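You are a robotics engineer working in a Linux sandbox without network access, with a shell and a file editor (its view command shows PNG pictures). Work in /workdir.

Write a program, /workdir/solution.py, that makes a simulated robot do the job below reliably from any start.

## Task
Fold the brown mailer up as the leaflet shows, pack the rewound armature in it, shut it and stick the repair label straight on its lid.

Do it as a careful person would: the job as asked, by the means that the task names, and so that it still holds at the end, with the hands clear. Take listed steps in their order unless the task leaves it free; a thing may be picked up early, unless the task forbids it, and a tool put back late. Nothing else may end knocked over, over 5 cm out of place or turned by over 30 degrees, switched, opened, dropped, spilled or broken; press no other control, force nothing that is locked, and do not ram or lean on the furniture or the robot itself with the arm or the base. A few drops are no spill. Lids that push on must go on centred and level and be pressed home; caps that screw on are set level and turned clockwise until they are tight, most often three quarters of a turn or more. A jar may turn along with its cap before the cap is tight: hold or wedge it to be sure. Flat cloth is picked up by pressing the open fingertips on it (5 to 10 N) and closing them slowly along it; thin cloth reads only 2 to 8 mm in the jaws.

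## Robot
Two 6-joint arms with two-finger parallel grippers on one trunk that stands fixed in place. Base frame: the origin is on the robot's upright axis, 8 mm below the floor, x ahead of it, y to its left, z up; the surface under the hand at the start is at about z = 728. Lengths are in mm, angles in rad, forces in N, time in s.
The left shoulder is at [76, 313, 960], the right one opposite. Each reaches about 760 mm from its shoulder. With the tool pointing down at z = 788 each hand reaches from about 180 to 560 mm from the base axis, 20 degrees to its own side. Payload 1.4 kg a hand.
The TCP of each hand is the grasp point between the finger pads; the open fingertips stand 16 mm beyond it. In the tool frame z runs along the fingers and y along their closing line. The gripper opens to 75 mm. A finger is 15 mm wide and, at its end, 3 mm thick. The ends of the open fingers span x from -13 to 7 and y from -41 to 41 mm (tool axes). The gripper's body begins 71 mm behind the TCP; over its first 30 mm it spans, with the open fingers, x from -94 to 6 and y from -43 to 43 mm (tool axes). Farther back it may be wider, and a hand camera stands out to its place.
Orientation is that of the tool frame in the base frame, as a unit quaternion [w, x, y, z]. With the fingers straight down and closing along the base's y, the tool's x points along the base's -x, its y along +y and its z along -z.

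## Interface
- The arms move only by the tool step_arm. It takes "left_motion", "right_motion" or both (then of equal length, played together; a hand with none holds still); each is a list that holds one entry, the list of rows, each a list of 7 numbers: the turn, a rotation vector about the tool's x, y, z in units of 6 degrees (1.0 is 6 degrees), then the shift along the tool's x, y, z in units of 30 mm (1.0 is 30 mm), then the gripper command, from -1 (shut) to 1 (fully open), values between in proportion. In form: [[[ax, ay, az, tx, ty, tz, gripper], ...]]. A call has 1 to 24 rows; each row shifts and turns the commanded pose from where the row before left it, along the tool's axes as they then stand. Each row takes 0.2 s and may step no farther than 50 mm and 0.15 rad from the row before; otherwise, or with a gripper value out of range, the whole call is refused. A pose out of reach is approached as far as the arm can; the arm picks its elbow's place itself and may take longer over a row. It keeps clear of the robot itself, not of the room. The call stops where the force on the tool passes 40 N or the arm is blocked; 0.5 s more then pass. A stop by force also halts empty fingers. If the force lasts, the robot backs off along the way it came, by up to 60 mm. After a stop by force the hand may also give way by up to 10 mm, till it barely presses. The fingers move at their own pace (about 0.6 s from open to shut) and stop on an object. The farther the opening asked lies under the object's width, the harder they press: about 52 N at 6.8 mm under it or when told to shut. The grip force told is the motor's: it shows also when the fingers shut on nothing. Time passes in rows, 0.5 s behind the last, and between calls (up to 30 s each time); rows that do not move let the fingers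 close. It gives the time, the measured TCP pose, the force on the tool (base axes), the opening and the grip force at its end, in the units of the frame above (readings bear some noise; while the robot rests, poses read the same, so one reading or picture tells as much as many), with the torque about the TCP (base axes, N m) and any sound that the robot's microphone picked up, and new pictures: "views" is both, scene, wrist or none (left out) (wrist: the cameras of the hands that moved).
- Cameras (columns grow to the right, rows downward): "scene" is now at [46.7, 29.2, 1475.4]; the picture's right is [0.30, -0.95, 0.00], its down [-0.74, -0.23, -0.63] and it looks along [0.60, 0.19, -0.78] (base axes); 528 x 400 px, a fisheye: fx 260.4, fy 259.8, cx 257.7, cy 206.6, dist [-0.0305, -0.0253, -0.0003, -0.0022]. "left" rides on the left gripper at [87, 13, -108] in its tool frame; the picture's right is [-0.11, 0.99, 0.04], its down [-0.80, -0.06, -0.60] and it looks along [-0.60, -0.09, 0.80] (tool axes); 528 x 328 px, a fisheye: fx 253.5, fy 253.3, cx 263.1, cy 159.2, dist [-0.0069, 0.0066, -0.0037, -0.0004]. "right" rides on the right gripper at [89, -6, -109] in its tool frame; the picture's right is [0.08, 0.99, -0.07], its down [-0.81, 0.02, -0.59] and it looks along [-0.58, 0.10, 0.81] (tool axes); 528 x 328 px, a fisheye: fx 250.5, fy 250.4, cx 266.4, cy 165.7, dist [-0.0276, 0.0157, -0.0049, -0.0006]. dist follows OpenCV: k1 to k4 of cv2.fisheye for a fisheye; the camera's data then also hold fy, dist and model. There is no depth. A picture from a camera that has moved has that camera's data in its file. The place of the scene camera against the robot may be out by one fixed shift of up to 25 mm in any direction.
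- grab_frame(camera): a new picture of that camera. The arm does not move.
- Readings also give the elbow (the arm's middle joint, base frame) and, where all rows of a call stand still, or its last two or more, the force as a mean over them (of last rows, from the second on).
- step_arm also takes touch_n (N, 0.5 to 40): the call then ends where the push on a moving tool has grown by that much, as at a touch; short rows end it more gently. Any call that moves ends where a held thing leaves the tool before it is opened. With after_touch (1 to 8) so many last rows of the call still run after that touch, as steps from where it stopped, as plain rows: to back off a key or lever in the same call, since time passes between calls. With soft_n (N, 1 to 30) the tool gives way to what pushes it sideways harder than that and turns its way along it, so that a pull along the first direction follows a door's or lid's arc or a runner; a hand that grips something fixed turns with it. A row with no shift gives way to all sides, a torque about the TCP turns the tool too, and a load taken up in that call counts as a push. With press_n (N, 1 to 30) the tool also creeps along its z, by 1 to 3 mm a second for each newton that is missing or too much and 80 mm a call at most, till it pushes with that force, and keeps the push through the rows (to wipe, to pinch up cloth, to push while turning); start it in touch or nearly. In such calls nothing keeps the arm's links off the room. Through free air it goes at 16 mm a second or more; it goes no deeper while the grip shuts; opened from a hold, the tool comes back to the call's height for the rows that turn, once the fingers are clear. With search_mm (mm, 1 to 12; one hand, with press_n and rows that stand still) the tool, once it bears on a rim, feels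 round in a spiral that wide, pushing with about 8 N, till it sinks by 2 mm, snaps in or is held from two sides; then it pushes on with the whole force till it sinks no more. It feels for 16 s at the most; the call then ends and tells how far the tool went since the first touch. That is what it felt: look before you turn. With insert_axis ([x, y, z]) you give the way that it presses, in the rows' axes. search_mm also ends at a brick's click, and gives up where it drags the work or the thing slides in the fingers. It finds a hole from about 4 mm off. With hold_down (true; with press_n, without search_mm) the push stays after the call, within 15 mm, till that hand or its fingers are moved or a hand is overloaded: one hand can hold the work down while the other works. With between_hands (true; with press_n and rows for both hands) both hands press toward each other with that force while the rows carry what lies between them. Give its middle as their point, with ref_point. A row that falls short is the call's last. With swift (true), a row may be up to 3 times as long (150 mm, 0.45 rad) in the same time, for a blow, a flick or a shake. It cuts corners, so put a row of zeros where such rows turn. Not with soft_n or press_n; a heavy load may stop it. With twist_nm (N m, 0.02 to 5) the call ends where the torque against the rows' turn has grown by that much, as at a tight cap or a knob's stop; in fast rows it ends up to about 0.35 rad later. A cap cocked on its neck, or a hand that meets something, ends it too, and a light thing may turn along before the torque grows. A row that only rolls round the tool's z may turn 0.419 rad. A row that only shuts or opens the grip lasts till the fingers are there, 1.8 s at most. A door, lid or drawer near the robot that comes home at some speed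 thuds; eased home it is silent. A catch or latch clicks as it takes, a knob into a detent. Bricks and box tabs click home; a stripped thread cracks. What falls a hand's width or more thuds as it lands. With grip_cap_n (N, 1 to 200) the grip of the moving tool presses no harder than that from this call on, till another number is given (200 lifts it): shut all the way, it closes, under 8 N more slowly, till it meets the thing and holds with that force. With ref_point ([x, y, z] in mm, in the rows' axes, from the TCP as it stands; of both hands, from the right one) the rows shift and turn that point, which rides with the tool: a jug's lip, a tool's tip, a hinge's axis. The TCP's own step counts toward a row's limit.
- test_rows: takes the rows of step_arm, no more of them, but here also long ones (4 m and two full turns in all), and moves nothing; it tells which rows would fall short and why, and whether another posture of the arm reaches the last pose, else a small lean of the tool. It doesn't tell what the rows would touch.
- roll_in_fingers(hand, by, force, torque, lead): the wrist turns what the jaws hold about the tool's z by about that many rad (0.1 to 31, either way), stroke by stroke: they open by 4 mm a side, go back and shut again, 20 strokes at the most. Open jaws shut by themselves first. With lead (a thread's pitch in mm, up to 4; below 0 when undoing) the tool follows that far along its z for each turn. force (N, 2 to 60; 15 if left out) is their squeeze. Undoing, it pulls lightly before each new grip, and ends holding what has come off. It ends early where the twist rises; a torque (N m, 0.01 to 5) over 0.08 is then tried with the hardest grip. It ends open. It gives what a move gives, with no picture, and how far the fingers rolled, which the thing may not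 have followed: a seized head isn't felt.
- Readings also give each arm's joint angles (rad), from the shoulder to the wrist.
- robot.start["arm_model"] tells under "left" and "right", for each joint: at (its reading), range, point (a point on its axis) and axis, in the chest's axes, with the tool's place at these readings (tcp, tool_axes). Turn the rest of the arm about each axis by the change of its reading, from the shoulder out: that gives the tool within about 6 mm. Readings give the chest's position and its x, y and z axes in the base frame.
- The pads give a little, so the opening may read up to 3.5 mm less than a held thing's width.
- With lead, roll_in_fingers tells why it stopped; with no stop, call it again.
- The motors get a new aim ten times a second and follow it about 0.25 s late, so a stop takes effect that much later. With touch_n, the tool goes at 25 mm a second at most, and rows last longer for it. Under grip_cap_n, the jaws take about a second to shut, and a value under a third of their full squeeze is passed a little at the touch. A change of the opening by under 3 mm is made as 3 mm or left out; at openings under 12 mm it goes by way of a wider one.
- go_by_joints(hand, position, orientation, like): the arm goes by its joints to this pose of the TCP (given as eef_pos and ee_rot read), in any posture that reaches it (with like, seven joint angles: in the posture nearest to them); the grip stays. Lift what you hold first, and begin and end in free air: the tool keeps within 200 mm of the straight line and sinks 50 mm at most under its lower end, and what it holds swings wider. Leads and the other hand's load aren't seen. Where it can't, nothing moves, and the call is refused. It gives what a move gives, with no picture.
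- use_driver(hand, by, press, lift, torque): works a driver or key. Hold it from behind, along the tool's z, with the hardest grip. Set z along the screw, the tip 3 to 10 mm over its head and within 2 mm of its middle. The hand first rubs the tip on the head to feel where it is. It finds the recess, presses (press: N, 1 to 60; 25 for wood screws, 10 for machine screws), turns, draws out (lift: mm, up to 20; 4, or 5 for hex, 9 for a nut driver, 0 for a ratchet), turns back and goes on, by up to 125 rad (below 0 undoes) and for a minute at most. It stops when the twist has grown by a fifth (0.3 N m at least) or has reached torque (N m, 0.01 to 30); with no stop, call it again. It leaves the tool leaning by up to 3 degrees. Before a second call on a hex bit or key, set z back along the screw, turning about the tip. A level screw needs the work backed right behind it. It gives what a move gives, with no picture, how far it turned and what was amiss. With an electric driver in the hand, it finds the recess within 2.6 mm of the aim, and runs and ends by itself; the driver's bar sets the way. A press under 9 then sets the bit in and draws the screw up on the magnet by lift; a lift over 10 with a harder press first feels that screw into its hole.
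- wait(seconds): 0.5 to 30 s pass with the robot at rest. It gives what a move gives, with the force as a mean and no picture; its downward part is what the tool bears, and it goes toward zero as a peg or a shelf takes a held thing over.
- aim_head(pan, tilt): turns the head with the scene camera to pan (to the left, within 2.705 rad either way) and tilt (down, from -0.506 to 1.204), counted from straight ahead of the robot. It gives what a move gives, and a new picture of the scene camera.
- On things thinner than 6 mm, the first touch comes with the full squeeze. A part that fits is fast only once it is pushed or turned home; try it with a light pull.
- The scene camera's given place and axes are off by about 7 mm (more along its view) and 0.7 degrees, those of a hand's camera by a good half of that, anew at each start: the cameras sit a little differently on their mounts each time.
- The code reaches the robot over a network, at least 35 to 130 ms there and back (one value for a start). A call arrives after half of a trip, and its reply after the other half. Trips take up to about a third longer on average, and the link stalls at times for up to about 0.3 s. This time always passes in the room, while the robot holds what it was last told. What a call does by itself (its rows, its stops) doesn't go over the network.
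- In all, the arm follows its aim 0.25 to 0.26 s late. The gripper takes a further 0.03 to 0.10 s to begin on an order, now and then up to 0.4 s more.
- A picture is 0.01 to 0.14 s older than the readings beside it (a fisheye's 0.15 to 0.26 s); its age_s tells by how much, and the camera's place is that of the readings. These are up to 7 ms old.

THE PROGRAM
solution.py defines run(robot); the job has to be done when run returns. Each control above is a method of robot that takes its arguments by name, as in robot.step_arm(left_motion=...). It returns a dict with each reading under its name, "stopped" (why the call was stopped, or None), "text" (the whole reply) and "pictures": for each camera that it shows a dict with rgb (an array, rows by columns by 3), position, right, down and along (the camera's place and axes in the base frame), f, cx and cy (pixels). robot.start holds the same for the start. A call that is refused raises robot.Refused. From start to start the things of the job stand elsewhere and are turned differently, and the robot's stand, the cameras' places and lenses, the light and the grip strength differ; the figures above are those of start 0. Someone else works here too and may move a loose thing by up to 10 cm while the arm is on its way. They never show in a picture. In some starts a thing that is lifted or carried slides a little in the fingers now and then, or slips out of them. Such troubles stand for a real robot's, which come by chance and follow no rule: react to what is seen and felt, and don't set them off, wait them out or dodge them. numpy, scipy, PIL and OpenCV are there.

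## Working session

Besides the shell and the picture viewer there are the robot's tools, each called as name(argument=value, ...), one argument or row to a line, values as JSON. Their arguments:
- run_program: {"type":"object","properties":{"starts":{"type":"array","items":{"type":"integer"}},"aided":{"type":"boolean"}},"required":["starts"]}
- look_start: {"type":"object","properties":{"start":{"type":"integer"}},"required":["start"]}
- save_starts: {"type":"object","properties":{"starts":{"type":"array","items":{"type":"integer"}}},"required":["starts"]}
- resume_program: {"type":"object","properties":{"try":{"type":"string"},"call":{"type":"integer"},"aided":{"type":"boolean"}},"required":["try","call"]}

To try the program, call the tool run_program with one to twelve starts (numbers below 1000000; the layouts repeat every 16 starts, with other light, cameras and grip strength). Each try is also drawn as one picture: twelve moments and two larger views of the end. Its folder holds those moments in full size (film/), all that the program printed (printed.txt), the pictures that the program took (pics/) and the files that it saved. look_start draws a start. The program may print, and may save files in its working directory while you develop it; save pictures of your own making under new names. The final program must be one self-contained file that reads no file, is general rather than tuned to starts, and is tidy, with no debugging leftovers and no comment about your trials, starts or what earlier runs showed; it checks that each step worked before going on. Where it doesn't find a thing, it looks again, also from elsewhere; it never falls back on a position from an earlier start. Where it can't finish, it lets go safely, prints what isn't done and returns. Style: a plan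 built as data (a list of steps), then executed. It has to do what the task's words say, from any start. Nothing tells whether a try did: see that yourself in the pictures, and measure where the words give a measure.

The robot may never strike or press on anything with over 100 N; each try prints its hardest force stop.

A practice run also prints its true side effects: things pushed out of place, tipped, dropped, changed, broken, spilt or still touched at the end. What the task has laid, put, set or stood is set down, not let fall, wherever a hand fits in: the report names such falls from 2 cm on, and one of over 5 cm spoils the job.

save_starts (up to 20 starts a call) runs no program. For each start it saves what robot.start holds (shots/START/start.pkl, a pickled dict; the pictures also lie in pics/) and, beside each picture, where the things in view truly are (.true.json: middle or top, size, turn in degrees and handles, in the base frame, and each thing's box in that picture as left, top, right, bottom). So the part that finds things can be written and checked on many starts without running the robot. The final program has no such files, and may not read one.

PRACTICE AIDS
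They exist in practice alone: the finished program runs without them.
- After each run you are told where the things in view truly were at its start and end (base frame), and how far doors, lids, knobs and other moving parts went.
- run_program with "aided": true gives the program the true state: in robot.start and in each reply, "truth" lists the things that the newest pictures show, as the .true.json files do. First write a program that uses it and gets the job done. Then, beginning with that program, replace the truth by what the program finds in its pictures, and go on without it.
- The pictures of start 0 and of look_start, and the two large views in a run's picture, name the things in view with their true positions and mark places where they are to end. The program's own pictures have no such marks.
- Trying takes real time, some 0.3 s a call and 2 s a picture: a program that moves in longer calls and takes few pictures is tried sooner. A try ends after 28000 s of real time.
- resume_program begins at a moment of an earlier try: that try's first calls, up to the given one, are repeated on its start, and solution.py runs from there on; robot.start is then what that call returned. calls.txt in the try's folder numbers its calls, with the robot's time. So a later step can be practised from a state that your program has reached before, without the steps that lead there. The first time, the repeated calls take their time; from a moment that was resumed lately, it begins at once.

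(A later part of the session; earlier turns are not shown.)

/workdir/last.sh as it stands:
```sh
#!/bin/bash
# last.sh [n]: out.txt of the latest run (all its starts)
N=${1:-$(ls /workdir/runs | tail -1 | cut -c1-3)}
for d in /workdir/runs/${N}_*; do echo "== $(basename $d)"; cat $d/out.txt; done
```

```bash
cd /workdir && cat src/l_lid.py src/z_plan.py src/k_pack.py; cat mk.sh dev/harness.py dev/devtools.py dev/once.py
```

```text
# ---------------------------------------------------------------- the lid

RIM = LID_Y - BACK_Y + CARD / 2                      # the height of the lid's crease
LID = TUCK_Y - LID_Y


def lid_frame(lid, tuck=0.0):
    """From the upright lid to the lid at that angle; with tuck, the same for the tuck flap."""
    return hinge((0, BACK_Y, RIM), X, lid) * hinge((0, BACK_Y, RIM + LID), X, tuck)


def holding_tuck(end, lid=0.0, tuck=0.0, moment=0.0, down=0.0, lid_moment=0.0, gap=0.0, off=0.0):
    """A hand's aim on the tuck flap, with the moments that it puts on the flap's crease and on the lid's."""
    pose = lid_frame(lid, tuck) * Pose((25, BACK_Y, RIM + LID + 16), hand(180, 60)) * Pose(-off * Z)
    force = lid_frame(lid).R @ vec(0, (moment - lid_moment) / LID, -down)
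    lever = lid_frame(lid)((20, BACK_Y, RIM + LID)) - pose.p
    return end.at(pose.p, pose.R, force, gap, moment * X + np.cross(lever, force))


def grip_tuck(job, end):
    job.move({end.arm: [holding_tuck(end, gap=40, off=off) for off in (120, 70)]})
    job.settle(end.arm, within=1.5)
    job.move({end.arm: holding_tuck(end, gap=40)}, 100)
    job.grip(end.arm, 30)
    require(holds_card(end.arm), "the tuck flap was missed")


def fold_wing(job, side):
    """One finger sweeps a wing round, and the jaws squeeze it onto the lid; it springs back to about square."""
    near, far = ends(job, side)
    arm, holder = near.arm, far.arm
    inspect(job, {})
    grip_tuck(job, far)
    hold = holder.aim

    def behind(angle, moment=0.0, radius=36.0, off=2.0, rise=0.0, gap=None):
        swing = turn(Z, -angle)
        point = vec(WING_X, BACK_Y, 108 + rise) + swing @ vec(radius, off, 0)
        gap = max(0.0, BACK_Y + 3 - point[1]) if gap is None else gap
        return near.at(point + vec(5, gap / 2, 0), hand(180, 48), swing @ Y * -moment / radius, gap)

    def countering(aim):
        torque = np.cross(aim.pose.p - hold.pose.p, aim.force) * Z
        return hold._replace(force=-0.7 * aim.force - 4 * Z, torque=-0.7 * torque)

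    job.move({arm: [behind(-10, radius=120, rise=50), behind(-15, radius=60), behind(-15)]})
    sweep = [behind(0, off=5), behind(15, 120, off=5), behind(30, 80, off=4), behind(60, 70), behind(90, 80),
             behind(120, 100), behind(150, 140)]
    job.move({arm: sweep, holder: [countering(aim) for aim in sweep]}, 80)
    job.move({arm: behind(175, radius=34, gap=6)._replace(gap=0), holder: hold}, grip_cap_n=15)
    job.move({arm: [*(behind(angle) for angle in (150, 120, 90, 70)), behind(40, radius=90, rise=40)]}, grip_cap_n=200)
    job.move({holder: holding_tuck(far, gap=40)}, grip_cap_n=200)
    job.move({holder: holding_tuck(far, gap=40, off=120)})
    job.folds["wing", side] = 95


def fold_tuck(job):
    end = End(job, LEFT)
    inspect(job, {("wing", LEFT): (60, 120), ("wing", RIGHT): (60, 120)})
    job.park(job.right)
    grip_tuck(job, end)
    job.move({end.arm: [holding_tuck(end, *stage) for stage in (
        (0, 0, 0, 4), (0, 15, 280, 4), (0, 30, 230, 4), (-3, 60, 200, 4), (-8, 88, 230, 4, -60))]}, 120)
    peek(job, "tuck")  # DEV
    job.robot.wait(seconds=5)
    job.move({end.arm: [holding_tuck(end, 0, 50, down=2), holding_tuck(end, 0, 48, gap=30)]}, grip_cap_n=200)
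    job.move({end.arm: [holding_tuck(end, 0, 48, gap=30, off=90), end.at((150, -30, 200), hand(180, 30))]})
    job.folds.update(tuck=44)


CLOSING = hand(180, 25)


def wedging(end, lid, tuck, lean, moment=0.0, lid_moment=0.0, off=1.5, radius=38.0):
    """The open jaws sit over the tuck flap's crease, one finger on the flap and one on the lid."""
    flap, normal, closing = lid_frame(lid, tuck), lid_frame(lid).R @ Y, turn(X, lean) @ Y
    finger = flap((0, BACK_Y + off, RIM + LID + radius))
    span = (lid_frame(lid)((0, BACK_Y + off, RIM)) - finger) @ normal / (closing @ normal)
    gap = float(np.clip(span, 30, 70)) if lid + tuck > 90 + lean else 60.0
    along = (lid_moment - moment / radius * (radius + LID * cos(tuck))) / (LID * sin(tuck))
    force = flap.R @ vec(0, -moment / radius, along) * (Z if lid > 25 else 1)
    axes = turn(X, lean) @ CLOSING
    return end.at(finger + closing * gap / 2 - 2 * axes[:, 2], axes, force, gap)


def shut_lid(job):
    end = End(job, LEFT)
    arm = end.arm
    inspect(job, {"lid": (-5, 45), "tuck": (15, 90)})
    job.heard = ""
    stop = [End(job, RIGHT).at(point, hand(90, 0, 50), push * -Y, 0)
            for *point, push in ((190, 75, 60, 0), (120, 72, 16, 0), (45, 68, 14, 0), (45, 55, 14, 0), (45, 55, 14, 2))]
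    job.move({job.right: stop[:4], arm: [end.at((150, -30, 200), CLOSING), end.at((60, 0, 210), CLOSING, gap=60),
                                         wedging(end, job.folds["lid"], job.folds["tuck"], -10, off=15)]})
    job.settle(arm, within=1.5)
    for stages in ([(job.folds["lid"], job.folds["tuck"], -12), (3, 65, -12, 90, 120)], [(5, 85, -12, 180, 150)],
                   [(4, 105, -14, 230, 80), (4, 122, -14, 260, 60)], [(15, 121, -8, 230, 280)],
                   [(35, 120, 6, 200, 170), (50, 118, 20, 170, 200)],
                   [(62, 117, 28, 170, 250), (72, 117, 33, 170, 300)]):
        job.move({arm: [wedging(end, *stage) for stage in stages]}, 60)
        peek(job, f"wedge {(job.box.R.T @ (arm.pose.p - arm.aim.pose.p)).round()}")  # DEV
    job.move({arm: [end.at(lid_frame(lid)((0, BACK_Y + 4, RIM + LID - 32)) - 28 * Y, CLOSING, -down * Z, 56)
                    for lid, down in ((74, 4), (80, 5), (90, 8))]}, 60)
    job.robot.wait(seconds=8)
    peek(job, f"pressed {'click' in job.heard}")  # DEV
    job.move({arm: [end.at((5, -35, 100), CLOSING, gap=gap) for gap in (56, 0)]}, 100)
    job.move({arm: [end.at((5, -35, 70), CLOSING), end.at((5, -35, 63), CLOSING, -10 * Z)]}, 60, pause=3)
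    job.move({arm: [end.at((5, -35, z), CLOSING) for z in (66, 130)], job.right: stop[2::-1]}, 100)
    job.folds.update(lid=90, tuck=90)
    inspect(job, {"lid": (40, 95)})
    require(job.folds["lid"] > 85, "the lid did not stay shut")


# ---------------------------------------------------------------- the plan

Step = namedtuple("Step", "what action arguments tries", defaults=((), 3))

PLAN = [
    Step("find the things", wake),
    Step("learn where the hands are", learn_roughly),
    Step("make room", clear_way),
    Step("lay the blank sideways", turn_sideways),
    Step("learn exactly where the hands and the blank are", learn_exactly),
    Step("raise the front wall", raise_front),
    Step("crease the front and back walls", crease_walls),
    Step("turn the mailer to face the robot", turn_to_face),
    Step("fold the left ears in", fold_ears, (LEFT,)),
    Step("fold the right ears in", fold_ears, (RIGHT,)),
    Step("roll the right side wall over its ears", roll_side, (RIGHT,)),
    Step("roll the left side wall over its ears", roll_side, (LEFT,)),
    Step("pack the armature", pack),
    Step("fold the lid's left wing", fold_wing, (LEFT,)),
    Step("fold the lid's right wing", fold_wing, (RIGHT,)),
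    Step("fold the tuck flap", fold_tuck),
    Step("shut the lid", shut_lid),
]


def perform(job, step):
    """Carry a step out, trying again where its check fails; tells whether it worked."""
    for _ in range(step.tries):
        try:
            step.action(job, *step.arguments)
            return True
        except (Trouble, job.robot.Refused) as trouble:
            print(f"{step.what}: {trouble}")
            job.let_go()
    return False


def run(robot):
    job = Job(robot)
    for k, step in enumerate(PLAN):
        if not perform(job, step):
            print("Not done:", "; ".join(left.what for left in PLAN[k:]))
            return
    print("The armature is packed, and the mailer is shut and labelled.")
# ---------------------------------------------------------------- the armature

ARMATURE_PARTS = [np.array([(x, radius * cos(angle), CORE + radius * sin(angle)) for x in ends
                            for angle in range(0, 360, 30)])
                  for *ends, radius in [(-77, 77, 4), (-57, 66, 6.5), (-41, 37, 14), (-30, 25, 17.5), (37, 61, 11)]]


def fit_armature(views, guess):
    """The pose of the lying armature that explains the views best; it may lie either way round."""
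    close_ups = [CloseUp(view, guess(CORE * Z), not_bench) for view in views]

    def score(x):
        pose = flat_pose(x[0], x[1], guess.p[2], x[2])
        return sum(view.weight * view.outline_score([pose(part) for part in ARMATURE_PARTS]) for view in close_ups)

    starts = [vec(*guess.p[:2], guess.yaw + flip) for flip in (0, 180)]
    x, y, yaw = max((climb(score, start, start - 10, start + 10, vec(2, 2, 2)) for start in starts), key=score)
    return flat_pose(x, y, guess.p[2], yaw)


def armature_grip(arm, armature):
    """The pose of the fingertips around the core of the lying armature."""
    core, axis = armature(CORE * Z), armature.R[:, 0]
    lean = reaching(arm, core, hand(bearing(core - arm.points[0]) - 10 * arm.side))
    closing = unit(np.cross(lean[:, 2], axis * np.sign(axis @ lean[:, 0])))
    return Pose(core, np.c_[np.cross(closing, lean[:, 2]), closing, lean[:, 2]]) * Pose(9 * Z)


def find_armature(job):
    """Find the armature from above, and again from close by; gives the arm that then hovers near it."""
    for _ in range(4):
        pose, score = spot(job.view(), ARMATURE_LOOK, job.level, job.within_reach & cells_near(job.armature.p, 250))
        if score > 0.55:
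            job.armature = pose
        arm = job.left if job.armature.p[1] > 0 else job.right
        job.travel({arm: Aim(armature_grip(arm, job.armature) * Pose((-45, 0, -130)), gap=75)})
        view = job.view(arm)
        pose, score = spot(view, ARMATURE_LOOK, job.level, cells_near(job.armature.p, 160))
        note("armature", pose.p, pose.yaw, float(score))  # DEV
        if score > 0.55:
            expected, job.armature = job.armature, fit_armature([view], pose)
            if norm(job.armature.p - expected.p) < 25:
                return arm
        else:
            job.park(arm)
    raise Trouble("the armature was not found")


def pick_armature(job):
    arm = find_armature(job)
    grip = armature_grip(arm, job.armature)
    job.move({arm: [Aim(grip * Pose(-70 * Z), gap=64), Aim(grip * Pose(-35 * Z))]})
    job.settle(arm, within=1.5)
    job.move({arm: Aim(grip)}, 80)
    job.grip(arm, 200)
    require(holds_armature(arm), "the armature was missed")
    return arm, grip


def holds_armature(arm):
    return 24 < arm.gap < 44


def set_armature_aside(job, place):
    arm, grip = pick_armature(job)
    held = grip.inverse()(job.armature(CORE * Z))
    axis = grip.R.T @ job.armature.R[:, 0]

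    def carrying(point, yaw):
        """The hand keeps its slant along the armature, and leans only about the armature's axis."""
        turned = turn(Z, yaw - job.armature.yaw) @ grip.R
        wanted = reaching(arm, point, hand(0))[:, 2]
        axes = max((turn(turned @ axis, roll) @ turned for roll in range(-60, 61, 3)), key=lambda R: R[:, 2] @ wanted)
        return Pose(point + CORE * Z, axes) * Pose(-held)

    end = max((carrying(place.p, place.yaw + flip) for flip in (0, 180)),
              key=lambda pose: -pose.R[:, 0] @ (place.p - arm.points[0]))
    way = [grip.toward(end, share) for share in np.linspace(0, 1, 5)]
    job.move({arm: [Aim(Pose(20 * Z) * pose, 4 * Z) for pose in way]}, 100)
    require(holds_armature(arm), "the armature slipped out")
    job.move({arm: [Aim(Pose(3 * Z) * end, 4 * Z), Aim(end)]}, 50)
    job.move({arm: [Aim(end, gap=60), Aim(end * Pose(-70 * Z))]}, 80)
    job.armature = place
    job.park(arm)


def pack(job):
    inspect(job, {"lid": (-15, 15)})
    job.park(*job.arms)
    arm, grip = pick_armature(job)
    at, width = End(job, 1).at, arm.gap
    axis = grip.R.T @ job.armature.R[:, 0]
    axes = hand(0 if arm is job.left else 180, math.degrees(math.atan(-axis[2] / axis[0])), 10 * arm.side)

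    def holding(x, y, z, weight=4.0, gap=None):
        return at(vec(x, y, z) + 9 * axes[:, 2], axes, weight * Z, gap)

    job.move({arm: [Aim(Pose(20 * Z) * grip, 4 * Z), holding(-215 * arm.side, -25, 40)]}, 100)
    require(holds_armature(arm), "the armature slipped out")
    job.move({arm: [holding(-200 * arm.side, -25, 100), holding(0, -22, 100), holding(0, -3, 88)]}, 100)
    job.settle(arm, within=1.2)
    job.move({arm: [holding(0, 0, 24), holding(0, 0, 20, 0)]}, 60)
    job.move({arm: holding(0, 0, 21, 0, width + 8)}, 60)
    job.move({arm: [holding(0, -5, 60, 0), holding(0, -25, 110, 0), holding(-190 * arm.side, -40, 150, 0)]})
    peek(job); t = job.robot.truth["rewound armature"]; note(job.box.inverse()(t["centre"]), t["yaw"] - job.box.yaw, t["tilt"])  # DEV


#!/bin/bash
# mk.sh [LAST [RUN STEP [extra.py]]] : development build of the whole plan
cd /workdir; R=None; [ -n "$2" ] && R="('$2',$3)"
cat src/*.py dev/rec.py dev/devtools.py dev/harness.py > dev/core.py
(cat dev/core.py; echo "LAST=${1:-99}; RESUME=$R"; [ -n "$4" ] && cat $4) > solution.py; python3 -m py_compile solution.py
# development harness: runs PLAN[FIRST:LAST], logs truth against belief, saves the job's state after each step
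import time as _time
def true_things(job,cams=('scene',)):
    job.robot.tag='dev'; T={}
    for c in cams:
        for t in job.robot.grab_frame(camera=c).get('truth',[]): T[t['name']]=t
    job.robot.tag=''; return T
FOLDNAME={'front wall':'front','back wall':'back','lid':'lid','tuck flap':'tuck'}
for s_,n_ in ((-1,'left'),(1,'right')):
    for a_,b_ in (('outer wall','outer'),('wall top','top'),('inner wall','inner'),('front ear','front ear'),('back ear','back ear'),('lid wing','wing')): FOLDNAME[n_+' '+a_]=(b_,s_)
def report(job,tag='',T=None):
    T=T or job.robot.truth; m=T.get('brown mailer'); o=[]
    if m and job.box:
        true=flat_pose(*(vec(*m['centre'])-1.5*Z),m['yaw'])
        if 'learn' in tag: o+=['frame',true.p-job.box.p]; job.dev=job.box*true.inverse()
        e=job.box.inverse()*getattr(job,'dev',Pose())*true; b=tuple(int(v) for v in(*m['centre'][:2],m['yaw']))
        if ':' in tag: o+=[b]
        if max(*abs(e.p[:2]),abs(e.yaw))>1.5: o+=[f'err {e.p[0]:.0f},{e.p[1]:.0f},{e.yaw:.0f}']
        if m['tilt']>1: o+=[f"tilt {m['tilt']}"]
    for n,t in sorted(T.items()):
        if 'now' in t:
            k=SHORT[n[13:]]; b=job.folds.get(FOLDNAME[n[13:]],0)
            if abs(t['now']-_SEEN.get(k,0))>2.5 or 'look' in tag and abs(b-t['now'])>9: o.append(f"{k}={t['now']:.0f}"+(f"({b:.0f})" if abs(b-t['now'])>3 and 'look' in tag else '')); _SEEN[k]=t['now']
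    if ':' in tag: note(*(f'UNR {k[0]}:{k[1]}{k[2]}{v}' for k,v in _UN.items()),f'#{job.robot.n}',tag,*o); print(); _UN.clear()
    else: note(tag,*o)
def peek(job,tag=''):
    true_things(job,('right','left','scene')); report(job,' .'+tag)
def save_state(job,k):
    r=job.robot; job.robot=None
    class P(pickle.Pickler):
        def persistent_id(s,o): return o.__name__ if isinstance(o,type) and globals().get(o.__name__) is o else None
    with open(f'state{k}.pkl','wb') as f: P(f).dump((job,r.n))
    job.robot=r
def load_state(path):
    class U(pickle.Unpickler):
        def persistent_load(s,n): return globals()[n]
    return U(open(path,'rb')).load()
def run(robot):
    robot=dev_start(robot); first=0
    if RESUME:
        import glob
        first=RESUME[1]; job,robot.n=load_state(glob.glob(f'/workdir/runs/{RESUME[0]}*/state{first}.pkl')[0]); job.robot=robot
    else: job=Job(robot)
    for k,step in list(enumerate(PLAN))[first:LAST]:
        try: ok=perform(job,step)
        except Exception as e:
            note('CRASH',repr(e),[(f.name,f.lineno) for f in traceback.extract_tb(e.__traceback__)[1:7]]); ok=False
        report(job,f'{k}:{step.action.__name__}')
        if not ok: break
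        save_state(job,k+1)
    note('cpu',_time.process_time())
import sys, pickle, re, traceback
np.set_printoptions(precision=1, suppress=True, linewidth=200)
def note(*a):
    print(re.sub(r' +',' ',' '.join(f'{x:.1f}' if isinstance(x,float) else str(x) for x in a)).replace('[ ','['),flush=True,end=' | ')
def dev_start(robot):
    sys.stdout=open('out.txt','w',buffering=1)
    return Rec(robot)
SHORT={'front wall':'F','back wall':'B','lid':'lid','tuck flap':'tuck'}
for s_ in ('left','right'):
    for a_,b_ in (('outer wall','o'),('wall top','t'),('inner wall','i'),('front ear','fe'),('back ear','be'),('lid wing','w')): SHORT[s_+' '+a_]=s_[0].upper()+b_
_SEEN={}; _ALL={}
def truth(rig,cams=('scene',),tag='',show=True):
    T={}; rig.robot.tag=tag
    for c in cams:
        for t in rig.robot.grab_frame(camera=c).get('truth',[]): T[t['name']]=t
    rig.robot.tag=''
    m=T.get('brown mailer')
    for n,sg in (('front',-1),('back',1)):
        w=T.get(f'brown mailer {n} wall')
        if w and not m:
            yaw=bearing(sg*vec(*w['axis'])); m={'centre':w['pivot']-sg*46.4*turn(Z,yaw)[:,1],'yaw':yaw,'tilt':0}
    ang={SHORT[n[13:]]:int(t['now']) for n,t in T.items() if 'now' in t}
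    box=flat_pose(m['centre'][0],m['centre'][1],m['centre'][2]-1.4,m['yaw']) if m else None
    snd=re.findall(r'^.*(?:sound|heard).*$',rig.heard,re.M); rig.heard=''
    if m: ang['box']=tuple(int(v) for v in (*m['centre'],m['yaw'],m['tilt']))
    if show:
        new={k:v for k,v in sorted(ang.items()) if np.abs(np.subtract(v,_SEEN.get(k,0))).max()>1}; _SEEN.update(new)
        note(f'#{rig.robot.n}',tag,' '.join(f'{k}={v}' for k,v in new.items()),*snd)
    _ALL.update(ang); ang=dict(_ALL)
    return box,ang,T
def dev_rig(robot,start):
    robot=dev_start(robot); rig=Rig(robot); errs,p,yaw=pickle.load(open(f'/workdir/cal/{start}.pkl','rb'))
    for a,e in zip(rig.arms,errs): a.errors=e; a.read(robot.start); rig.rebase(a)
    rig.box=flat_pose(*p,yaw); return rig
def AT(rig,p,R,F=ZERO,gap=None): return Aim(rig.box*Pose(p,R),rig.box.R@vec(*F),gap)
def where(rig,a): return f"{a.name[0]} {(rig.box.inverse()*a.pose).p} F{rig.box.R.T@a.push()}"
import os
def mark(rig,name):
    st=[{k:v for k,v in a.__dict__.items()} for a in rig.arms]
    def enc(v):
        if isinstance(v,Pose): return ('P',v.p,v.R)
        if isinstance(v,Aim): return ('A',[enc(u) for u in v])
        return ('V',v)
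    extra={k:enc(v) for k,v in rig.__dict__.items() if k not in('robot','left','right','arms')}
    pickle.dump(([{k:enc(v) for k,v in s.items()} for s in st],extra,rig.robot.n),open(f'/workdir/cal/{name}.pkl','wb'))
    note('MARK',name,rig.robot.n)
def resume(robot,name):
    robot=dev_start(robot); st,extra,n=pickle.load(open(f'/workdir/cal/{name}.pkl','rb'))
    def dec(v): return Pose(v[1],v[2]) if v[0]=='P' else Aim(*[dec(u) for u in v[1]]) if v[0]=='A' else v[1]
    rig=Rig.__new__(Rig); rig.robot=robot; robot.n=n; rig.arms=[]
    for s in st:
        a=Arm.__new__(Arm); a.__dict__.update({k:dec(v) for k,v in s.items()}); rig.arms.append(a)
    rig.left,rig.right=rig.arms; rig.__dict__.update({k:dec(v) for k,v in extra.items()}); return rig
def upd(rig,tag='',cams=('right','left','scene')):
    b,ang,_=truth(rig,cams,tag)
    if b: rig.box=flat_pose(*b.p[:2],rig.box.p[2],b.yaw)
    return ang
_UN={}
def unreached(a,aim,q,lean):
    t=a.true_pose(q).twist_to(aim.pose)
    f=[f for f in traceback.extract_stack() if f.name not in('unreached','row_to','move','travel','park','<listcomp>','<dictcomp>','push_against','settle')][-1]
    if (norm(t[:3])>.17 or norm(t[3:])>2) and f.name!='calibrate':
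        k=(f.name,f.lineno,a.name[0]); _UN[k]=max(_UN.get(k,(0,)),(int(np.degrees(norm(t[:3]))),int(norm(t[3:])),'plate' if lean else ''.join(str(j+1) for j in range(6) if q[j]<max(a.low[j]+.05,ELBOW_BENT[j]+.01) or q[j]>a.high[j]-.05)))
def stopped(r):
    note('STOPPED',(r['stopped'] or '')[11:85],*[l[:5]+l[60:] for l in r['text'].split('\n') if 'short by' in l],[f[1:3] for f in traceback.extract_stack()[-4:-2]])
PLAN=[s._replace(tries=1) if k>4 else s for k,s in enumerate(PLAN)]
```

```bash
cd /workdir && cat src/j_sides.py src/i_walls.py
```

```text
# ---------------------------------------------------------------- the ears and side walls

def ends(job, side):
    return End(job, side), End(job, -side)


def waiting(end):
    """Beside the mailer, clear of it and with a view of it."""
    return end.at((195, 10, 150), hand(180, 35), gap=75)


def inspect(job, ranges):
    job.move({end.arm: waiting(end) for end in ends(job, RIGHT)}, 200)
    job.look(job.arms, ranges)


ON_FLOOR = hand(180, 35, -10)


def hold_floor(job, end):
    job.move({end.arm: end.at((100, -15, 100), ON_FLOOR, gap=0)})
    press_down(job, end.arm, end.at, 15, 0, ON_FLOOR, 16)


def leave_floor(job, end):
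    job.move({end.arm: [end.at((15, 0, 4), ON_FLOOR), end.at((20, -8, 95), ON_FLOOR), waiting(end)._replace(gap=0)]})


def push_ear(job, end, wall):
    """The shut fingertips sweep an ear round, low down so that its wall stays up."""
    back, height = (1 if wall == "back" else -1), 14.0
    axes = hand(90, 20 + 5 * back, 48)
    crease = vec(EAR_X, back * (BACK_Y + height * cos(job.folds[wall])), height)

    def behind(angle, moment, radius=31.0):
        swing = turn(Z, -back * angle)
        return end.at(crease + swing @ vec(radius, 7 * back, 0), axes, swing @ Y * -back * moment / radius, 0)

    way = [(180, 20 * back, 80), (172, 62 * back + 10, 25)]
    job.move({end.arm: [*(end.at(point, axes, gap=0) for point in way), behind(-30, 0, 58)]})
    job.move({end.arm: [behind(*stage) for stage in ((-45, 0), (-20, 0), (10, 50), (25, 60), (45, 30), (70, 40),
                                                     (95, 55), (120, 68), (135, 75), (150, 85))]}, 70)
    job.robot.wait(seconds=7)
    peek(job, "ear")  # DEV
    job.move({end.arm: [*(behind(*stage) for stage in ((130, 40), (110, 20), (90, 0), (70, 0))),
                        end.at((135, 0, 25), axes), end.at((160, -10, 90), axes)]}, 100)


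def straighten_front(job, end):
    """Pushing on its ears leaves the front wall leaning out; a nudge sets it up again."""
    def outside(angle, x=65.0, z=42.0, force=0.0):
        frame = swung("front", angle - 90)
        return end.at(frame((x, FRONT_Y - 6, z)), frame.R @ hand(180, 40), force * Y, 0)

    job.move({end.arm: [outside(80, 120, 92), outside(58, z=67), outside(58)]})
    job.move({end.arm: outside(95, force=2.5)}, 80)
    job.move({end.arm: [outside(75), outside(80, 120, 92), waiting(end)]})


def fold_ears(job, side):
    near, far = ends(job, side)
    ears = {("front ear", side): (-15, 120), ("back ear", side): (-15, 120)}
    inspect(job, {**STANDING, **ears})
    hold_floor(job, far)
    for wall in ("front", "back"):
        push_ear(job, near, wall)
    straighten_front(job, near)
    leave_floor(job, far)
    job.folds.update(dict.fromkeys(ears, 90))
    inspect(job, {**STANDING, **ears})


def holding_back(end, angle=91.0, force=ZERO, gap=0.0, off=0.0, tilt=Pose()):
    """A hand's aim on the foot of the lid, with the back wall at that angle."""
    pose = tilt * swung("back", angle - 90) * Pose((68, BACK_Y, 80), hand(180, 52)) * Pose(-off * Z)
    return end.at(pose.p, pose.R, force, gap)


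def grip_back(job, end):
    angle = job.folds["back"]
    job.move({end.arm: [holding_back(end, angle, gap=55, off=off) for off in (125, 100)]})
    job.settle(end.arm, within=1.5)
    job.move({end.arm: holding_back(end, angle, gap=55)}, 100)
    job.grip(end.arm, 40)
    require(holds_card(end.arm), "the lid was missed")
    job.move({end.arm: [holding_back(end, (angle + 91) / 2, -3 * Z), holding_back(end, force=vec(0, -1, -10))]}, 80)


def release_back(job, end):
    job.move({end.arm: holding_back(end, 88)})
    job.move({end.arm: holding_back(end, 86, gap=45)}, grip_cap_n=200)
    job.move({end.arm: holding_back(end, 86, gap=45, off=115)})


def rolling(end, outer, curl, radius, roll, gap, force, inward=0.0):
    """The inner finger's aim on the inner wall, radius from its crease, with the outer wall at that angle and the
    rest curled by that much. Without a gap, the other finger stays just outside the outer wall."""
    frame = panel_poses({("outer", RIGHT): outer, ("top", RIGHT): curl / 2, ("inner", RIGHT): curl / 2})["inner", RIGHT]
    point = frame((INNER_X + radius, 0, np.interp(curl, (0, 90), (-3, 0))))
    axes = hand(90, np.interp(outer, (30, 80), (5, 32)), roll)
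    gap = (100.5 - point[0]) / cos(roll) if gap is None else gap
    push = frame.R @ Z * force * (Z if curl > 100 else 1) - inward * X
    return end.at(point - axes[:, 1] * gap / 2, axes, push, gap)


ROLL = [(35, 10, 47, 33, 0, 0.5), (50, 8, 45, 35, 0, 0.6), (65, 8, 42, 38, 20, 0.7), (78, 8, 36, 41, 50, 0.8),
        (90, 10, 30, 41, 60, 1.5), (90, 30, 30, 41, 60, 4), (90, 50, 33, 41, None, 2.5), (90, 65, 38, 41, None, 1.5),
        (90, 90, 40, 30, None, 1.5), (90, 112, 42, 22, None, 2), (90, 135, 45, 15, None, 2), (90, 158, 48, 4, None, 2)]


def latch_side(job, near, far):
    """Squeeze the rolled wall, draw its inner half down until the tab drops into its slot, and press it home."""
    arm, holder, astride, on_top = near.arm, far.arm, hand(90, 32, -2), hand(90, 25)

    def around(x, z, gap, force=ZERO):
        return near.at((x, 0, z), astride, force, gap)

    job.move({arm: around(95, 22, 0)}, 100, pause=2, grip_cap_n=20)
    job.move({arm: [around(96, 20, 0, 5 * X), around(98, 20, 16, 5 * X)],
              holder: holding_back(far, force=vec(4, -1, -12))}, 100, grip_cap_n=200)
    peek(job, "open")  # DEV
    job.move({arm: around(98, 10, 16, vec(5, 0, -6))}, 30)
    peek(job, "drawn")  # DEV
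    job.move({arm: [around(96, 12, 16), around(95, 14, 26), around(95, 75, 30)],
              holder: holding_back(far, force=vec(0, -1, -8))}, 100)
    job.move({arm: [near.at((92, -8, 78), on_top, gap=30), near.at((92, -8, 75), on_top, gap=0)]})
    job.settle(arm, within=1.5)
    job.move({arm: [near.at((92, -8, 63), on_top, -14 * Z), near.at((92, -8, 66), on_top)]}, 50)
    job.move({arm: Aim(arm.aim.pose * Pose(-40 * Z))})


def roll_side(job, side):
    near, far = ends(job, side)
    arm, holder, scooping = near.arm, far.arm, hand(90, 5, 30)
    grip_back(job, far)
    tilt = Pose(5 * Z) * hinge((OUTER_X, 0, 0), Y, 3) * hinge((0, BACK_Y, 0), X, -8)
    job.move({holder: holding_back(far, tilt=tilt), arm: near.at((240, -5, 90), scooping, gap=0)})
    peek(job, "tilt")  # DEV
    job.move({arm: near.at((240, -5, 15), scooping)}, 100)
    job.move({arm: [near.at((x, -5, 3), scooping) for x in (238, 215)]}, 40)
    job.move({arm: [rolling(near, outer, curl, 50, 33, 0, 1, 1.5) for outer, curl in ((8, 8), (15, 14), (25, 16))],
              holder: [holding_back(far, force=-6 * Z), holding_back(far, force=vec(-1, -1, -12))]}, 70)
    peek(job, "scooped")  # DEV
    push_against(job, arm, [rolling(near, *stage) for stage in ROLL],
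                 holder, holding_back(far, force=vec(0, -1, -12)), 0.7, 70)
    peek(job, "rolled")  # DEV
    job.robot.wait(seconds=6)
    job.heard = ""
    latch_side(job, near, far)
    note("click" in job.heard)  # DEV
    release_back(job, far)
    job.folds.update({(part, side): 90 for part in ("outer", "top", "inner", "front ear", "back ear")})
    inspect(job, {**STANDING, ("outer", side): (20, 95)})
    require(job.folds["outer", side] > 80, "the side wall did not lock")


# ---------------------------------------------------------------- the front and back walls

LEFT, RIGHT = -1, 1
MIDWAY = 25.0                                        # the x at which the long walls are worked
STANDING = {"front": (55, 110), "back": (55, 110)}


class End:
    """One end of the mailer, with the arm on that side. Work is written for the right end and mirrored for the left."""

    def __init__(self, job, side):
        self.job, self.side = job, side
        self.arm = job.right if side == RIGHT else job.left

    def at(self, point, axes, force=ZERO, gap=None, torque=ZERO):
        """An aim that is given in the mailer's frame."""
        box, mirror = self.job.box, vec(self.side, 1, 1)
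        pose = Pose(mirror * point, mirror[:, None] * axes * (1, self.side, 1))
        return Aim(box * pose, box.R @ (mirror * force), gap, box.R @ (self.side * mirror * torque))

    def tips(self, offset=ZERO):
        return self.job.box.inverse()(self.arm.pose(offset)) * (self.side, 1, 1)


def press_down(job, arm, at, x, y, axes, force):
    job.move({arm: [at((x, y, 90), axes, gap=0), at((x, y, 20), axes)]})
    job.move({arm: [at((x, y, 4), axes), at((x, y, 4), axes, -force * Z)]}, 30)


def push_against(job, arm, aims, holder, hold, share, speed):
    """Move arm through aims while the holder takes up a share of their sideways force."""
    job.move({arm: aims, holder: [hold._replace(force=hold.force - share * aim.force * (1, 1, 0)) for aim in aims]}, speed)


def swung(name, angle):
    return hinge((*PANELS[name].point, CARD / 2), PANELS[name].axis, angle)


def tipped(angle):
    """The floor, tipped up about the back crease."""
    return swung("back", -angle)


def lift_front_edge(job, force, height):
    """One finger presses on the front edge, toward the back crease, and carries it up; it then stays off the bench."""
    (left, right), end, gap = job.arms, End(job, RIGHT), 20.0
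    edge = FRONT_Y - WALL

    def finger(point, push=ZERO, lean=10.0):
        axes = hand(0, 0, lean)
        return end.at(point + axes[:, 1] * gap / 2, axes, push, gap)

    job.move({right: [finger(vec(MIDWAY, edge - 8, z)) for z in (40, 12)]})
    job.move({right: [finger(vec(MIDWAY, edge - 8, 0)), finger(vec(MIDWAY, edge - 8, 0), -3 * Z),
                      finger(vec(MIDWAY, edge, 0), 3 * (Y - Z))]}, 30)
    hold = left.aim
    push_against(job, right, [finger(vec(MIDWAY, edge + 2, 0), force * Y - 3 * Z)], left, hold, 0.45, 150)
    met = end.tips(-gap / 2 * Y)[1]
    require(abs(met - edge) < 14, "the finger missed the front edge")
    arc = [finger(tipped(angle)((MIDWAY, met, 0)), tipped(angle).R @ (force * Y + 2 * Z), 10 + max(0, angle - 30) / 4)
           for angle in np.linspace(0, height, 10)]
    push_against(job, right, arc, left, hold, 0.45, 80)
    job.move({right: [finger(tipped(share * height)((MIDWAY, met - off, 0)))
                      for share, off in ((0.8, 0), (0.6, 6), (0.5, 30))], left: hold}, 100)
    peek(job, "free")  # DEV


def holding_front(job, floor, wall, force=ZERO, torque=0.0, gap=0.0):
    """The right hand's aim on the front wall, at that angle to the tipped floor; force acts at the crease."""
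    frame = tipped(floor) * swung("front", wall)
    tips = frame((MIDWAY, FRONT_Y - WALL + 35, CARD / 2))
    lever = frame((MIDWAY, FRONT_Y, CARD / 2)) - tips
    return End(job, RIGHT).at(tips, frame.R @ hand(0, 0, 90), force, gap, np.cross(lever, force) - torque * X)


PINNING = hand(0, 0, -35)


def pin_floor(job):
    """The left hand holds the floor down, which the lid's weight would tip up."""
    at = End(job, RIGHT).at
    job.move({job.left: at((MIDWAY, 120, 160), PINNING)})
    press_down(job, job.left, at, MIDWAY, 25, PINNING, 15)


def raise_front(job):
    """Get a finger under the front wall, grip it, and break the back and front creases."""
    (left, right), at, slant = job.arms, End(job, RIGHT).at, hand(0, 0, -45)
    job.travel({right: at((MIDWAY, -130, 110), hand(0), gap=75), left: at((MIDWAY, 70, 120), slant, gap=0)})
    press_down(job, left, at, MIDWAY, 70, slant, 16)
    job.look([right], {})
    lift_front_edge(job, 11, 36)

    def scoop(floor, depth, gap, force=ZERO, z=0.0):
        axes = hand(0, 0, 55)
        point = tipped(floor)((MIDWAY, FRONT_Y - WALL + depth, z)) + axes[:, 1] * gap / 2
        return at(point, axes, tipped(floor).R @ force, gap)

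    job.move({right: [scoop(0, -25, 50, z=40), scoop(0, -15, 50, z=10)]})
    bench = 2.5 + job.touch_down({right: scoop(0, -15, 50, z=2.5)})[right]
    job.move({right: scoop(0, -15, 50, z=bench + 4)})
    job.settle(right, within=1.5)
    job.move({right: scoop(0, 9, 50, z=bench + 4)}, 60)
    note("bench", bench, job.box.inverse()(right.pose.p - right.aim.pose.p + job.box.p))  # DEV
    job.move({right: [scoop(8, 15, 45, (0, 2, 1.5)), scoop(20, 25, 30, (0, 1.5, 2)), scoop(35, 35, 14, (0, 0.5, 1))]}, 60)
    job.move({right: holding_front(job, 35, 0)}, grip_cap_n=25)
    job.grip(right, 25)
    require(holds_card(right), "the front wall was missed")
    job.move({right: [holding_front(job, floor, 0, tipped(floor).R @ Z * lift)
                      for floor, lift in ((50, 1), (65, 1.4), (50, 0.5), (40, 0))]}, 100)
    job.move({left: [at((MIDWAY, y, z), slant) for y, z in ((70, 4), (90, 130), (270, 150))]})
    job.move({right: [holding_front(job, 40 - wall, wall, -down * Z, torque)
                      for wall, down, torque in ((10, 3, 200), (20, 5, 300), (30, 5, 200), (40, 5, 100))]}, 80)
    job.move({right: [holding_front(job, 0, wall, -7 * Z, 2 * wall) for wall in (60, 75, 90, 100)]}, 100)
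    job.move({right: [holding_front(job, 0, wall, -4 * Z, 4 * (wall - 48)) for wall in (80, 60, 48)]}, 100)
    pin_floor(job)
    job.move({right: holding_front(job, 0, 48, gap=25)}, 100, grip_cap_n=200)
    job.move({right: Aim(right.aim.pose * Pose(-50 * Z))})
    job.folds.update(front=47, back=21)


def holds_card(arm):
    return 0.8 < arm.gap < 7


def inspect_sideways(job, ranges):
    at = End(job, RIGHT).at
    job.move({job.right: at((-20, -190, 130), hand(20, 0, 25), gap=75),
              job.left: at((-30, 215, 150), hand(-35, 10, -25), gap=75)}, 200)
    job.look(job.arms, ranges)


def crease_walls(job):
    """Fold both long walls far beyond upright and hold them there, so that they spring back to about upright."""
    (left, right), at = job.arms, End(job, RIGHT).at
    from_front, from_behind = hand(0, 0, 58), hand(0, 0, -50)

    def on_front(angle, radius, moment):
        frame = swung("front", angle)
        return at(frame((MIDWAY, FRONT_Y - radius, -2.5)), from_front, frame.R @ Z * moment / radius, 0)

    def on_back(angle, radius, moment):
        frame = swung("back", angle)
        return at(frame((MIDWAY, BACK_Y + radius, -2.5)), from_behind, frame.R @ Z * moment / radius, 0)

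    job.move({right: at((MIDWAY, -135, 60), from_front, gap=0)})
    front = job.folds["front"]
    job.move({right: [on_front(front - 22, 78, 0), on_front(front - 13, 48, 0)]})
    push_against(job, right, [on_front(*stage) for stage in (
        (50, 48, 0), (70, 48, 80), (90, 48, 170), (105, 48, 210), (120, 45, 240), (135, 42, 270), (143, 40, 350),
        (148, 38, 420))], left, left.aim, 0.4, 80)
    job.move({right: right.aim._replace(force=job.box.R @ vec(0, 3.5, -11))})
    under = 0.4 * (END_Y - BACK_Y) * sin(job.folds["back"])
    job.move({left: [at((MIDWAY, 25, 4), PINNING), at((MIDWAY, 70, 90), PINNING),
                     *(at((MIDWAY, y, z), from_behind) for y, z in ((265, 140), (265, under), (215, under)))]})
    peek(job, "under")  # DEV
    push_against(job, left, [on_back(*stage) for stage in (
        (22, 180, 0), (40, 175, 80), (55, 150, 110), (65, 90, 130), (75, 50, 150), (90, 50, 180), (105, 50, 210),
        (120, 50, 240), (130, 48, 250), (137, 46, 270))], right, right.aim, 0.6, 100)

    def bearing_down(angle, down, forward):
        return on_back(angle, 44, 0)._replace(force=job.box.R @ vec(0, -forward, -down))

    job.move({left: bearing_down(136, 6, 2.5)})
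    peek(job, "both")  # DEV
    stop = on_front(90, 9, 0)._replace(force=job.box.R @ Y * 2.5)
    job.move({right: [*(on_front(*stage) for stage in ((135, 38, 150), (110, 25, 50), (90, 12, 0))), stop]}, 80)
    job.move({left: [bearing_down(142, 9, 3.3), bearing_down(147, 12, 3.8), bearing_down(150, 14, 4)]}, 40)
    job.robot.wait(seconds=12)
    peek(job, "down")  # DEV
    job.move({left: [on_back(*stage) for stage in ((135, 44, 150), (110, 48, 50), (90, 50, 0), (55, 60, 0))],
              right: [on_front(90, 9, 0), on_front(90, 9, 0), on_front(30, 25, 0), on_front(15, 90, 0)]}, 80)
    job.move({left: at((MIDWAY, 170, 60), from_behind)})
    job.folds.update(front=85, back=85)
    inspect_sideways(job, STANDING)


def slide_mailer(job, goal):
    """Take the mailer by its standing front wall and slide it to goal."""
    left = job.left
    held = swung("front", job.folds["front"] - 90) * Pose((-30, FRONT_Y, 40), hand(0, 15))
    job.park(job.right)
    job.move({left: [Aim(job.box * Pose((-40, -15, 170), hand(0, 15))), Aim(job.box * held * Pose(-40 * Z), gap=36)]})
    job.settle(left, within=1.5)
    job.move({left: Aim(job.box * held)}, 80)
    job.grip(left, 25)
    require(holds_card(left), "the front wall was missed")
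    job.move({left: [Aim(job.box.toward(goal, share) * held, -Z) for share in np.linspace(0, 1, 6)]}, 100)
    job.box = goal
    job.move({left: Aim(goal * held, gap=30)}, 100, grip_cap_n=200)
    job.move({left: Aim(goal * held * Pose(-80 * Z))})


def turn_to_face(job):
    job.move({job.left: [End(job, RIGHT).at((-30, y, 235), hand(0, 15, roll)) for y, roll in ((180, -20), (0, -10))]})
    slide_mailer(job, job.facing)
```

```bash
cd /workdir && ./last.sh 090; echo; ./last.sh 089; echo; ./last.sh 088; echo; ./last.sh 087 | tail -12; ls runs | tail -20
```

```text
== 090_start16
 look B=90 Lbe=89 Lfe=89 Li=85(90) Lw=89 Lo=90 Lt=94(90) Rbe=89 Rfe=89 Ri=85(90) Rw=92(100) Ro=90 Rt=95(90) |  .tuck err -0,8,-1 F=90 tuck=78 | #402 15:fold_tuck (408, 124, -84) err 1,8,0 tuck=44 | 
 look err 1,0,2 |  .wedge [0. -4. -1.] lid=8 tuck=61 |  .wedge [-1. -3. -0.] lid=12 tuck=78 |  .wedge [-2. 6. -4.] lid=4 tuck=134 |  .wedge [-3. 9. -12.] tuck=141 |  .wedge [-3. 9. 2.] err 1,-18,2 lid=18 tuck=134 |  .wedge [-1. 11. 8.] err 1,-19,2 lid=31 tuck=117 |  .pressed False err 2,-30,2 tilt 3 lid=14 tuck=86 | STOPPED row 3 (left hand): the held thing left the tool; the commanded pose is now [(1662, 'perform'), (1625, 'shut_lid')] |  look err -1,-2,1 lid=3(88) tuck=70(90) | #447 16:shut_lid (368, 257, -87) err -1,-2,1 | 
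cpu 10.6 | 
== 089_start16
 look B=91 Lbe=89 Lfe=89 Li=85(90) Lw=89 Lo=90 Lt=94(90) lid=23 Rbe=89 Rfe=89 Ri=85(90) Rw=92(96) Ro=90 Rt=95(90) tuck=39(35) |  .wedge [-1. -4. -3.] F=90 lid=34 tuck=53 |  .wedge [-2. -6. -5.] lid=47 tuck=58 |  .wedge [-3. -15. -8.] lid=55 tuck=63 |  .wedge [-5. -28. -15.] lid=70 tuck=55 |  .wedge [-6. -22. -15.] lid=79 |  .wedge [-1. -10. -5.] err 7,14,-6 lid=84 tuck=62 |  look err -2,1,1 lid=53 tuck=45(90) | shut the lid: the lid did not stay shut
#452 16:shut_lid (421, 117, -92) err -2,1,1 | 
cpu 6.4 | 
== 088_start23
 .under err 2,2,0 B=22 F=142 Lfe=-12 Rfe=-12 |  .both err 3,1,0 B=137 Lfe=-16 Rfe=-16 |  .down err 3,1,0 B=146 F=89 Lbe=-23 Lfe=-4 Rbe=-23 |  look err 3,1,0 B=87 F=85 Lbe=-10(0) Rbe=-10(0) Rfe=-4(0) | #144 6:crease_walls (340, -56, -12) err 3,1,0 | 
#156 7:turn_to_face (389, 3, -84) err 3,6,0 B=83 F=80 | 
 look err 0,2,-0 Rbe=-10(0) |  .[122. -75. 3.][-112. -76. 14.] err 0,2,-0 |  .[128. -67. 4.][-122. -66. 14.] err 0,2,-0 |  .[132. -46. 7.][-127. -50. 14.] err 0,2,-0 Lfe=17 |  .[130. -37. 8.][-126. -42. 14.] err 0,2,-0 Lfe=28 |  .[127. -31. 8.][-122. -32. 14.] err 0,2,-0 Lfe=39 |  .[119. -18. 7.][-112. -22. 14.] err 0,2,-0 Lfe=52 |  .[104. -11. 9.][-99. -17. 14.] err 0,2,-0 F=75 Lfe=76 |  .[89. -14. 8.][-86. -19. 14.] err 0,2,-0 F=71 Lfe=99 |  .[82. -18. 7.][-78. -22. 14.] err 0,2,-0 F=67 Lfe=114 |  .[75. -24. 7.][-72. -27. 14.] err 0,2,-0 F=60 Lfe=132 |  .ear err 0,2,-0 |  .[120. 83. 10.][-112. 75. 14.] err 0,2,-0 F=69 Lfe=78 |  .[128. 71. 8.][-122. 65. 14.] err 0,2,-0 Lbe=-3 |  .[129. 48. 8.][-127. 50. 14.] err 0,2,-0 Lbe=18 |  .[128. 40. 9.][-126. 41. 14.] err 0,2,-0 Lbe=28 |  .[126. 36. 10.][-122. 31. 14.] err 0,2,-0 Lbe=34 |  .[116. 27. 10.][-112. 21. 14.] err 0,2,-0 Lbe=56 |  .[103. 22. 11.][-99. 17. 14.] err 0,2,-0 Lbe=83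 |  .[88. 26. 12.][-86. 18. 14.] err 0,2,-0 Lbe=113 |  .[83. 29. 11.][-78. 21. 14.] err 0,2,-0 B=77 Lbe=133 |  .[81. 36. 8.][-72. 27. 14.] err 0,3,-0 B=74 Lbe=154 |  .ear err 0,3,-0 |  look F=86 Lbe=91(99) Rbe=-10(0) | UNR push_ear:1305l(16, 0, 'plate') UNR push_ear:1307l(15, 0, 'plate') #263 8:fold_ears (391, 3, -85) | 
cpu 10.8 | 
calib 8 1.9 | #25 1:learn_roughly frame [-14. -7.8 1.3] (335, 4, -75) | 
survey [0.92, 0.63, 0.67] | places [352. -45. 721.2] [395. 10. 721.2] | #28 2:clear_way (335, 4, -75) | 
349 12 -74 | 357 -44 -11 | #38 3:turn_sideways (344, -54, -12) | 
calib 23 1.1 | #90 4:learn_exactly frame [-11.9 -4.8 3. ] (344, -54, -12) | 
 look err 3,1,0 |  .free err 3,1,0 tilt 6 B=6 | STOPPED row 6 (right hand): the force on the tool passed its limit at 40 N (the re [(1656, 'perform'), (1154, 'raise_front')] | #119 5:raise_front (344, -52, -12) err 2,2,0 B=22 F=47 | 
 .under err 2,2,0 F=142 Lfe=-12 Rfe=-12 |  .both err 3,1,0 B=137 Lfe=-16 Rfe=-16 |  .down err 1,-34,-4 B=76 F=85 Lfe=-4 Rfe=-4 |  look err 3,1,-1 | #144 6:crease_walls (335, -87, -16) err 3,1,-1 | 
#156 7:turn_to_face (382, 9, -85) err -4,-1,-1 | 
 look err 2,3,-1 F=83(70) Lfe=-4(6) |  .ear err 2,4,0 F=75 Lfe=82 |  .ear err 2,4,0 B=52 Lbe=132 Lfe=46 |  look err 1,3,-1 B=57 F=86(66) Lbe=78(73) Lfe=46(-1) | UNR push_ear:1288l(14, 0, 'plate') #185 8:fold_ears (386, 10, -86) err 1,3,-1 | 
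 look err 2,3,-0 F=86(67) Lfe=46(-1) |  .ear err 4,6,-0 F=74 Rfe=172 |  .ear err 4,7,1 Rfe=102 |  look err -0,3,-0 F=86 Lfe=46(-1) Rfe=102(-3) | #214 9:fold_ears (390, 8, -85) err -0,3,-0 | 
 .tilt tilt 3 B=82 Lo=3 lid=3 |  .scooped tilt 3 B=85 lid=10 Ri=13 Ro=3 Rt=41 |  .rolled Ri=-1 Ro=0 Rt=16 |  .open Rfe=53 |  .drawn Rfe=38 | False |  look err -1,4,-0 B=76 F=72(81) Lfe=46(-1) lid=1 Rbe=-1(90) Rfe=67(90) Ri=-1(90) Rt=16(90) | roll the right side wall over its ears: the side wall did not lock
UNR grip_back:1329l(11, 0, '4') #266 10:roll_side (389, 7, -85) err -1,4,-0 | 
cpu 39.9 | 077_start21
078_start16
078_start21
079_start16
080_start16
081_start16
082_start16
083_start16
083_start21
084_start16
084_start21
085_start21
086_start16
086_start21
087_start16
087_start21
087_start23
088_start23
089_start16
090_start16
```

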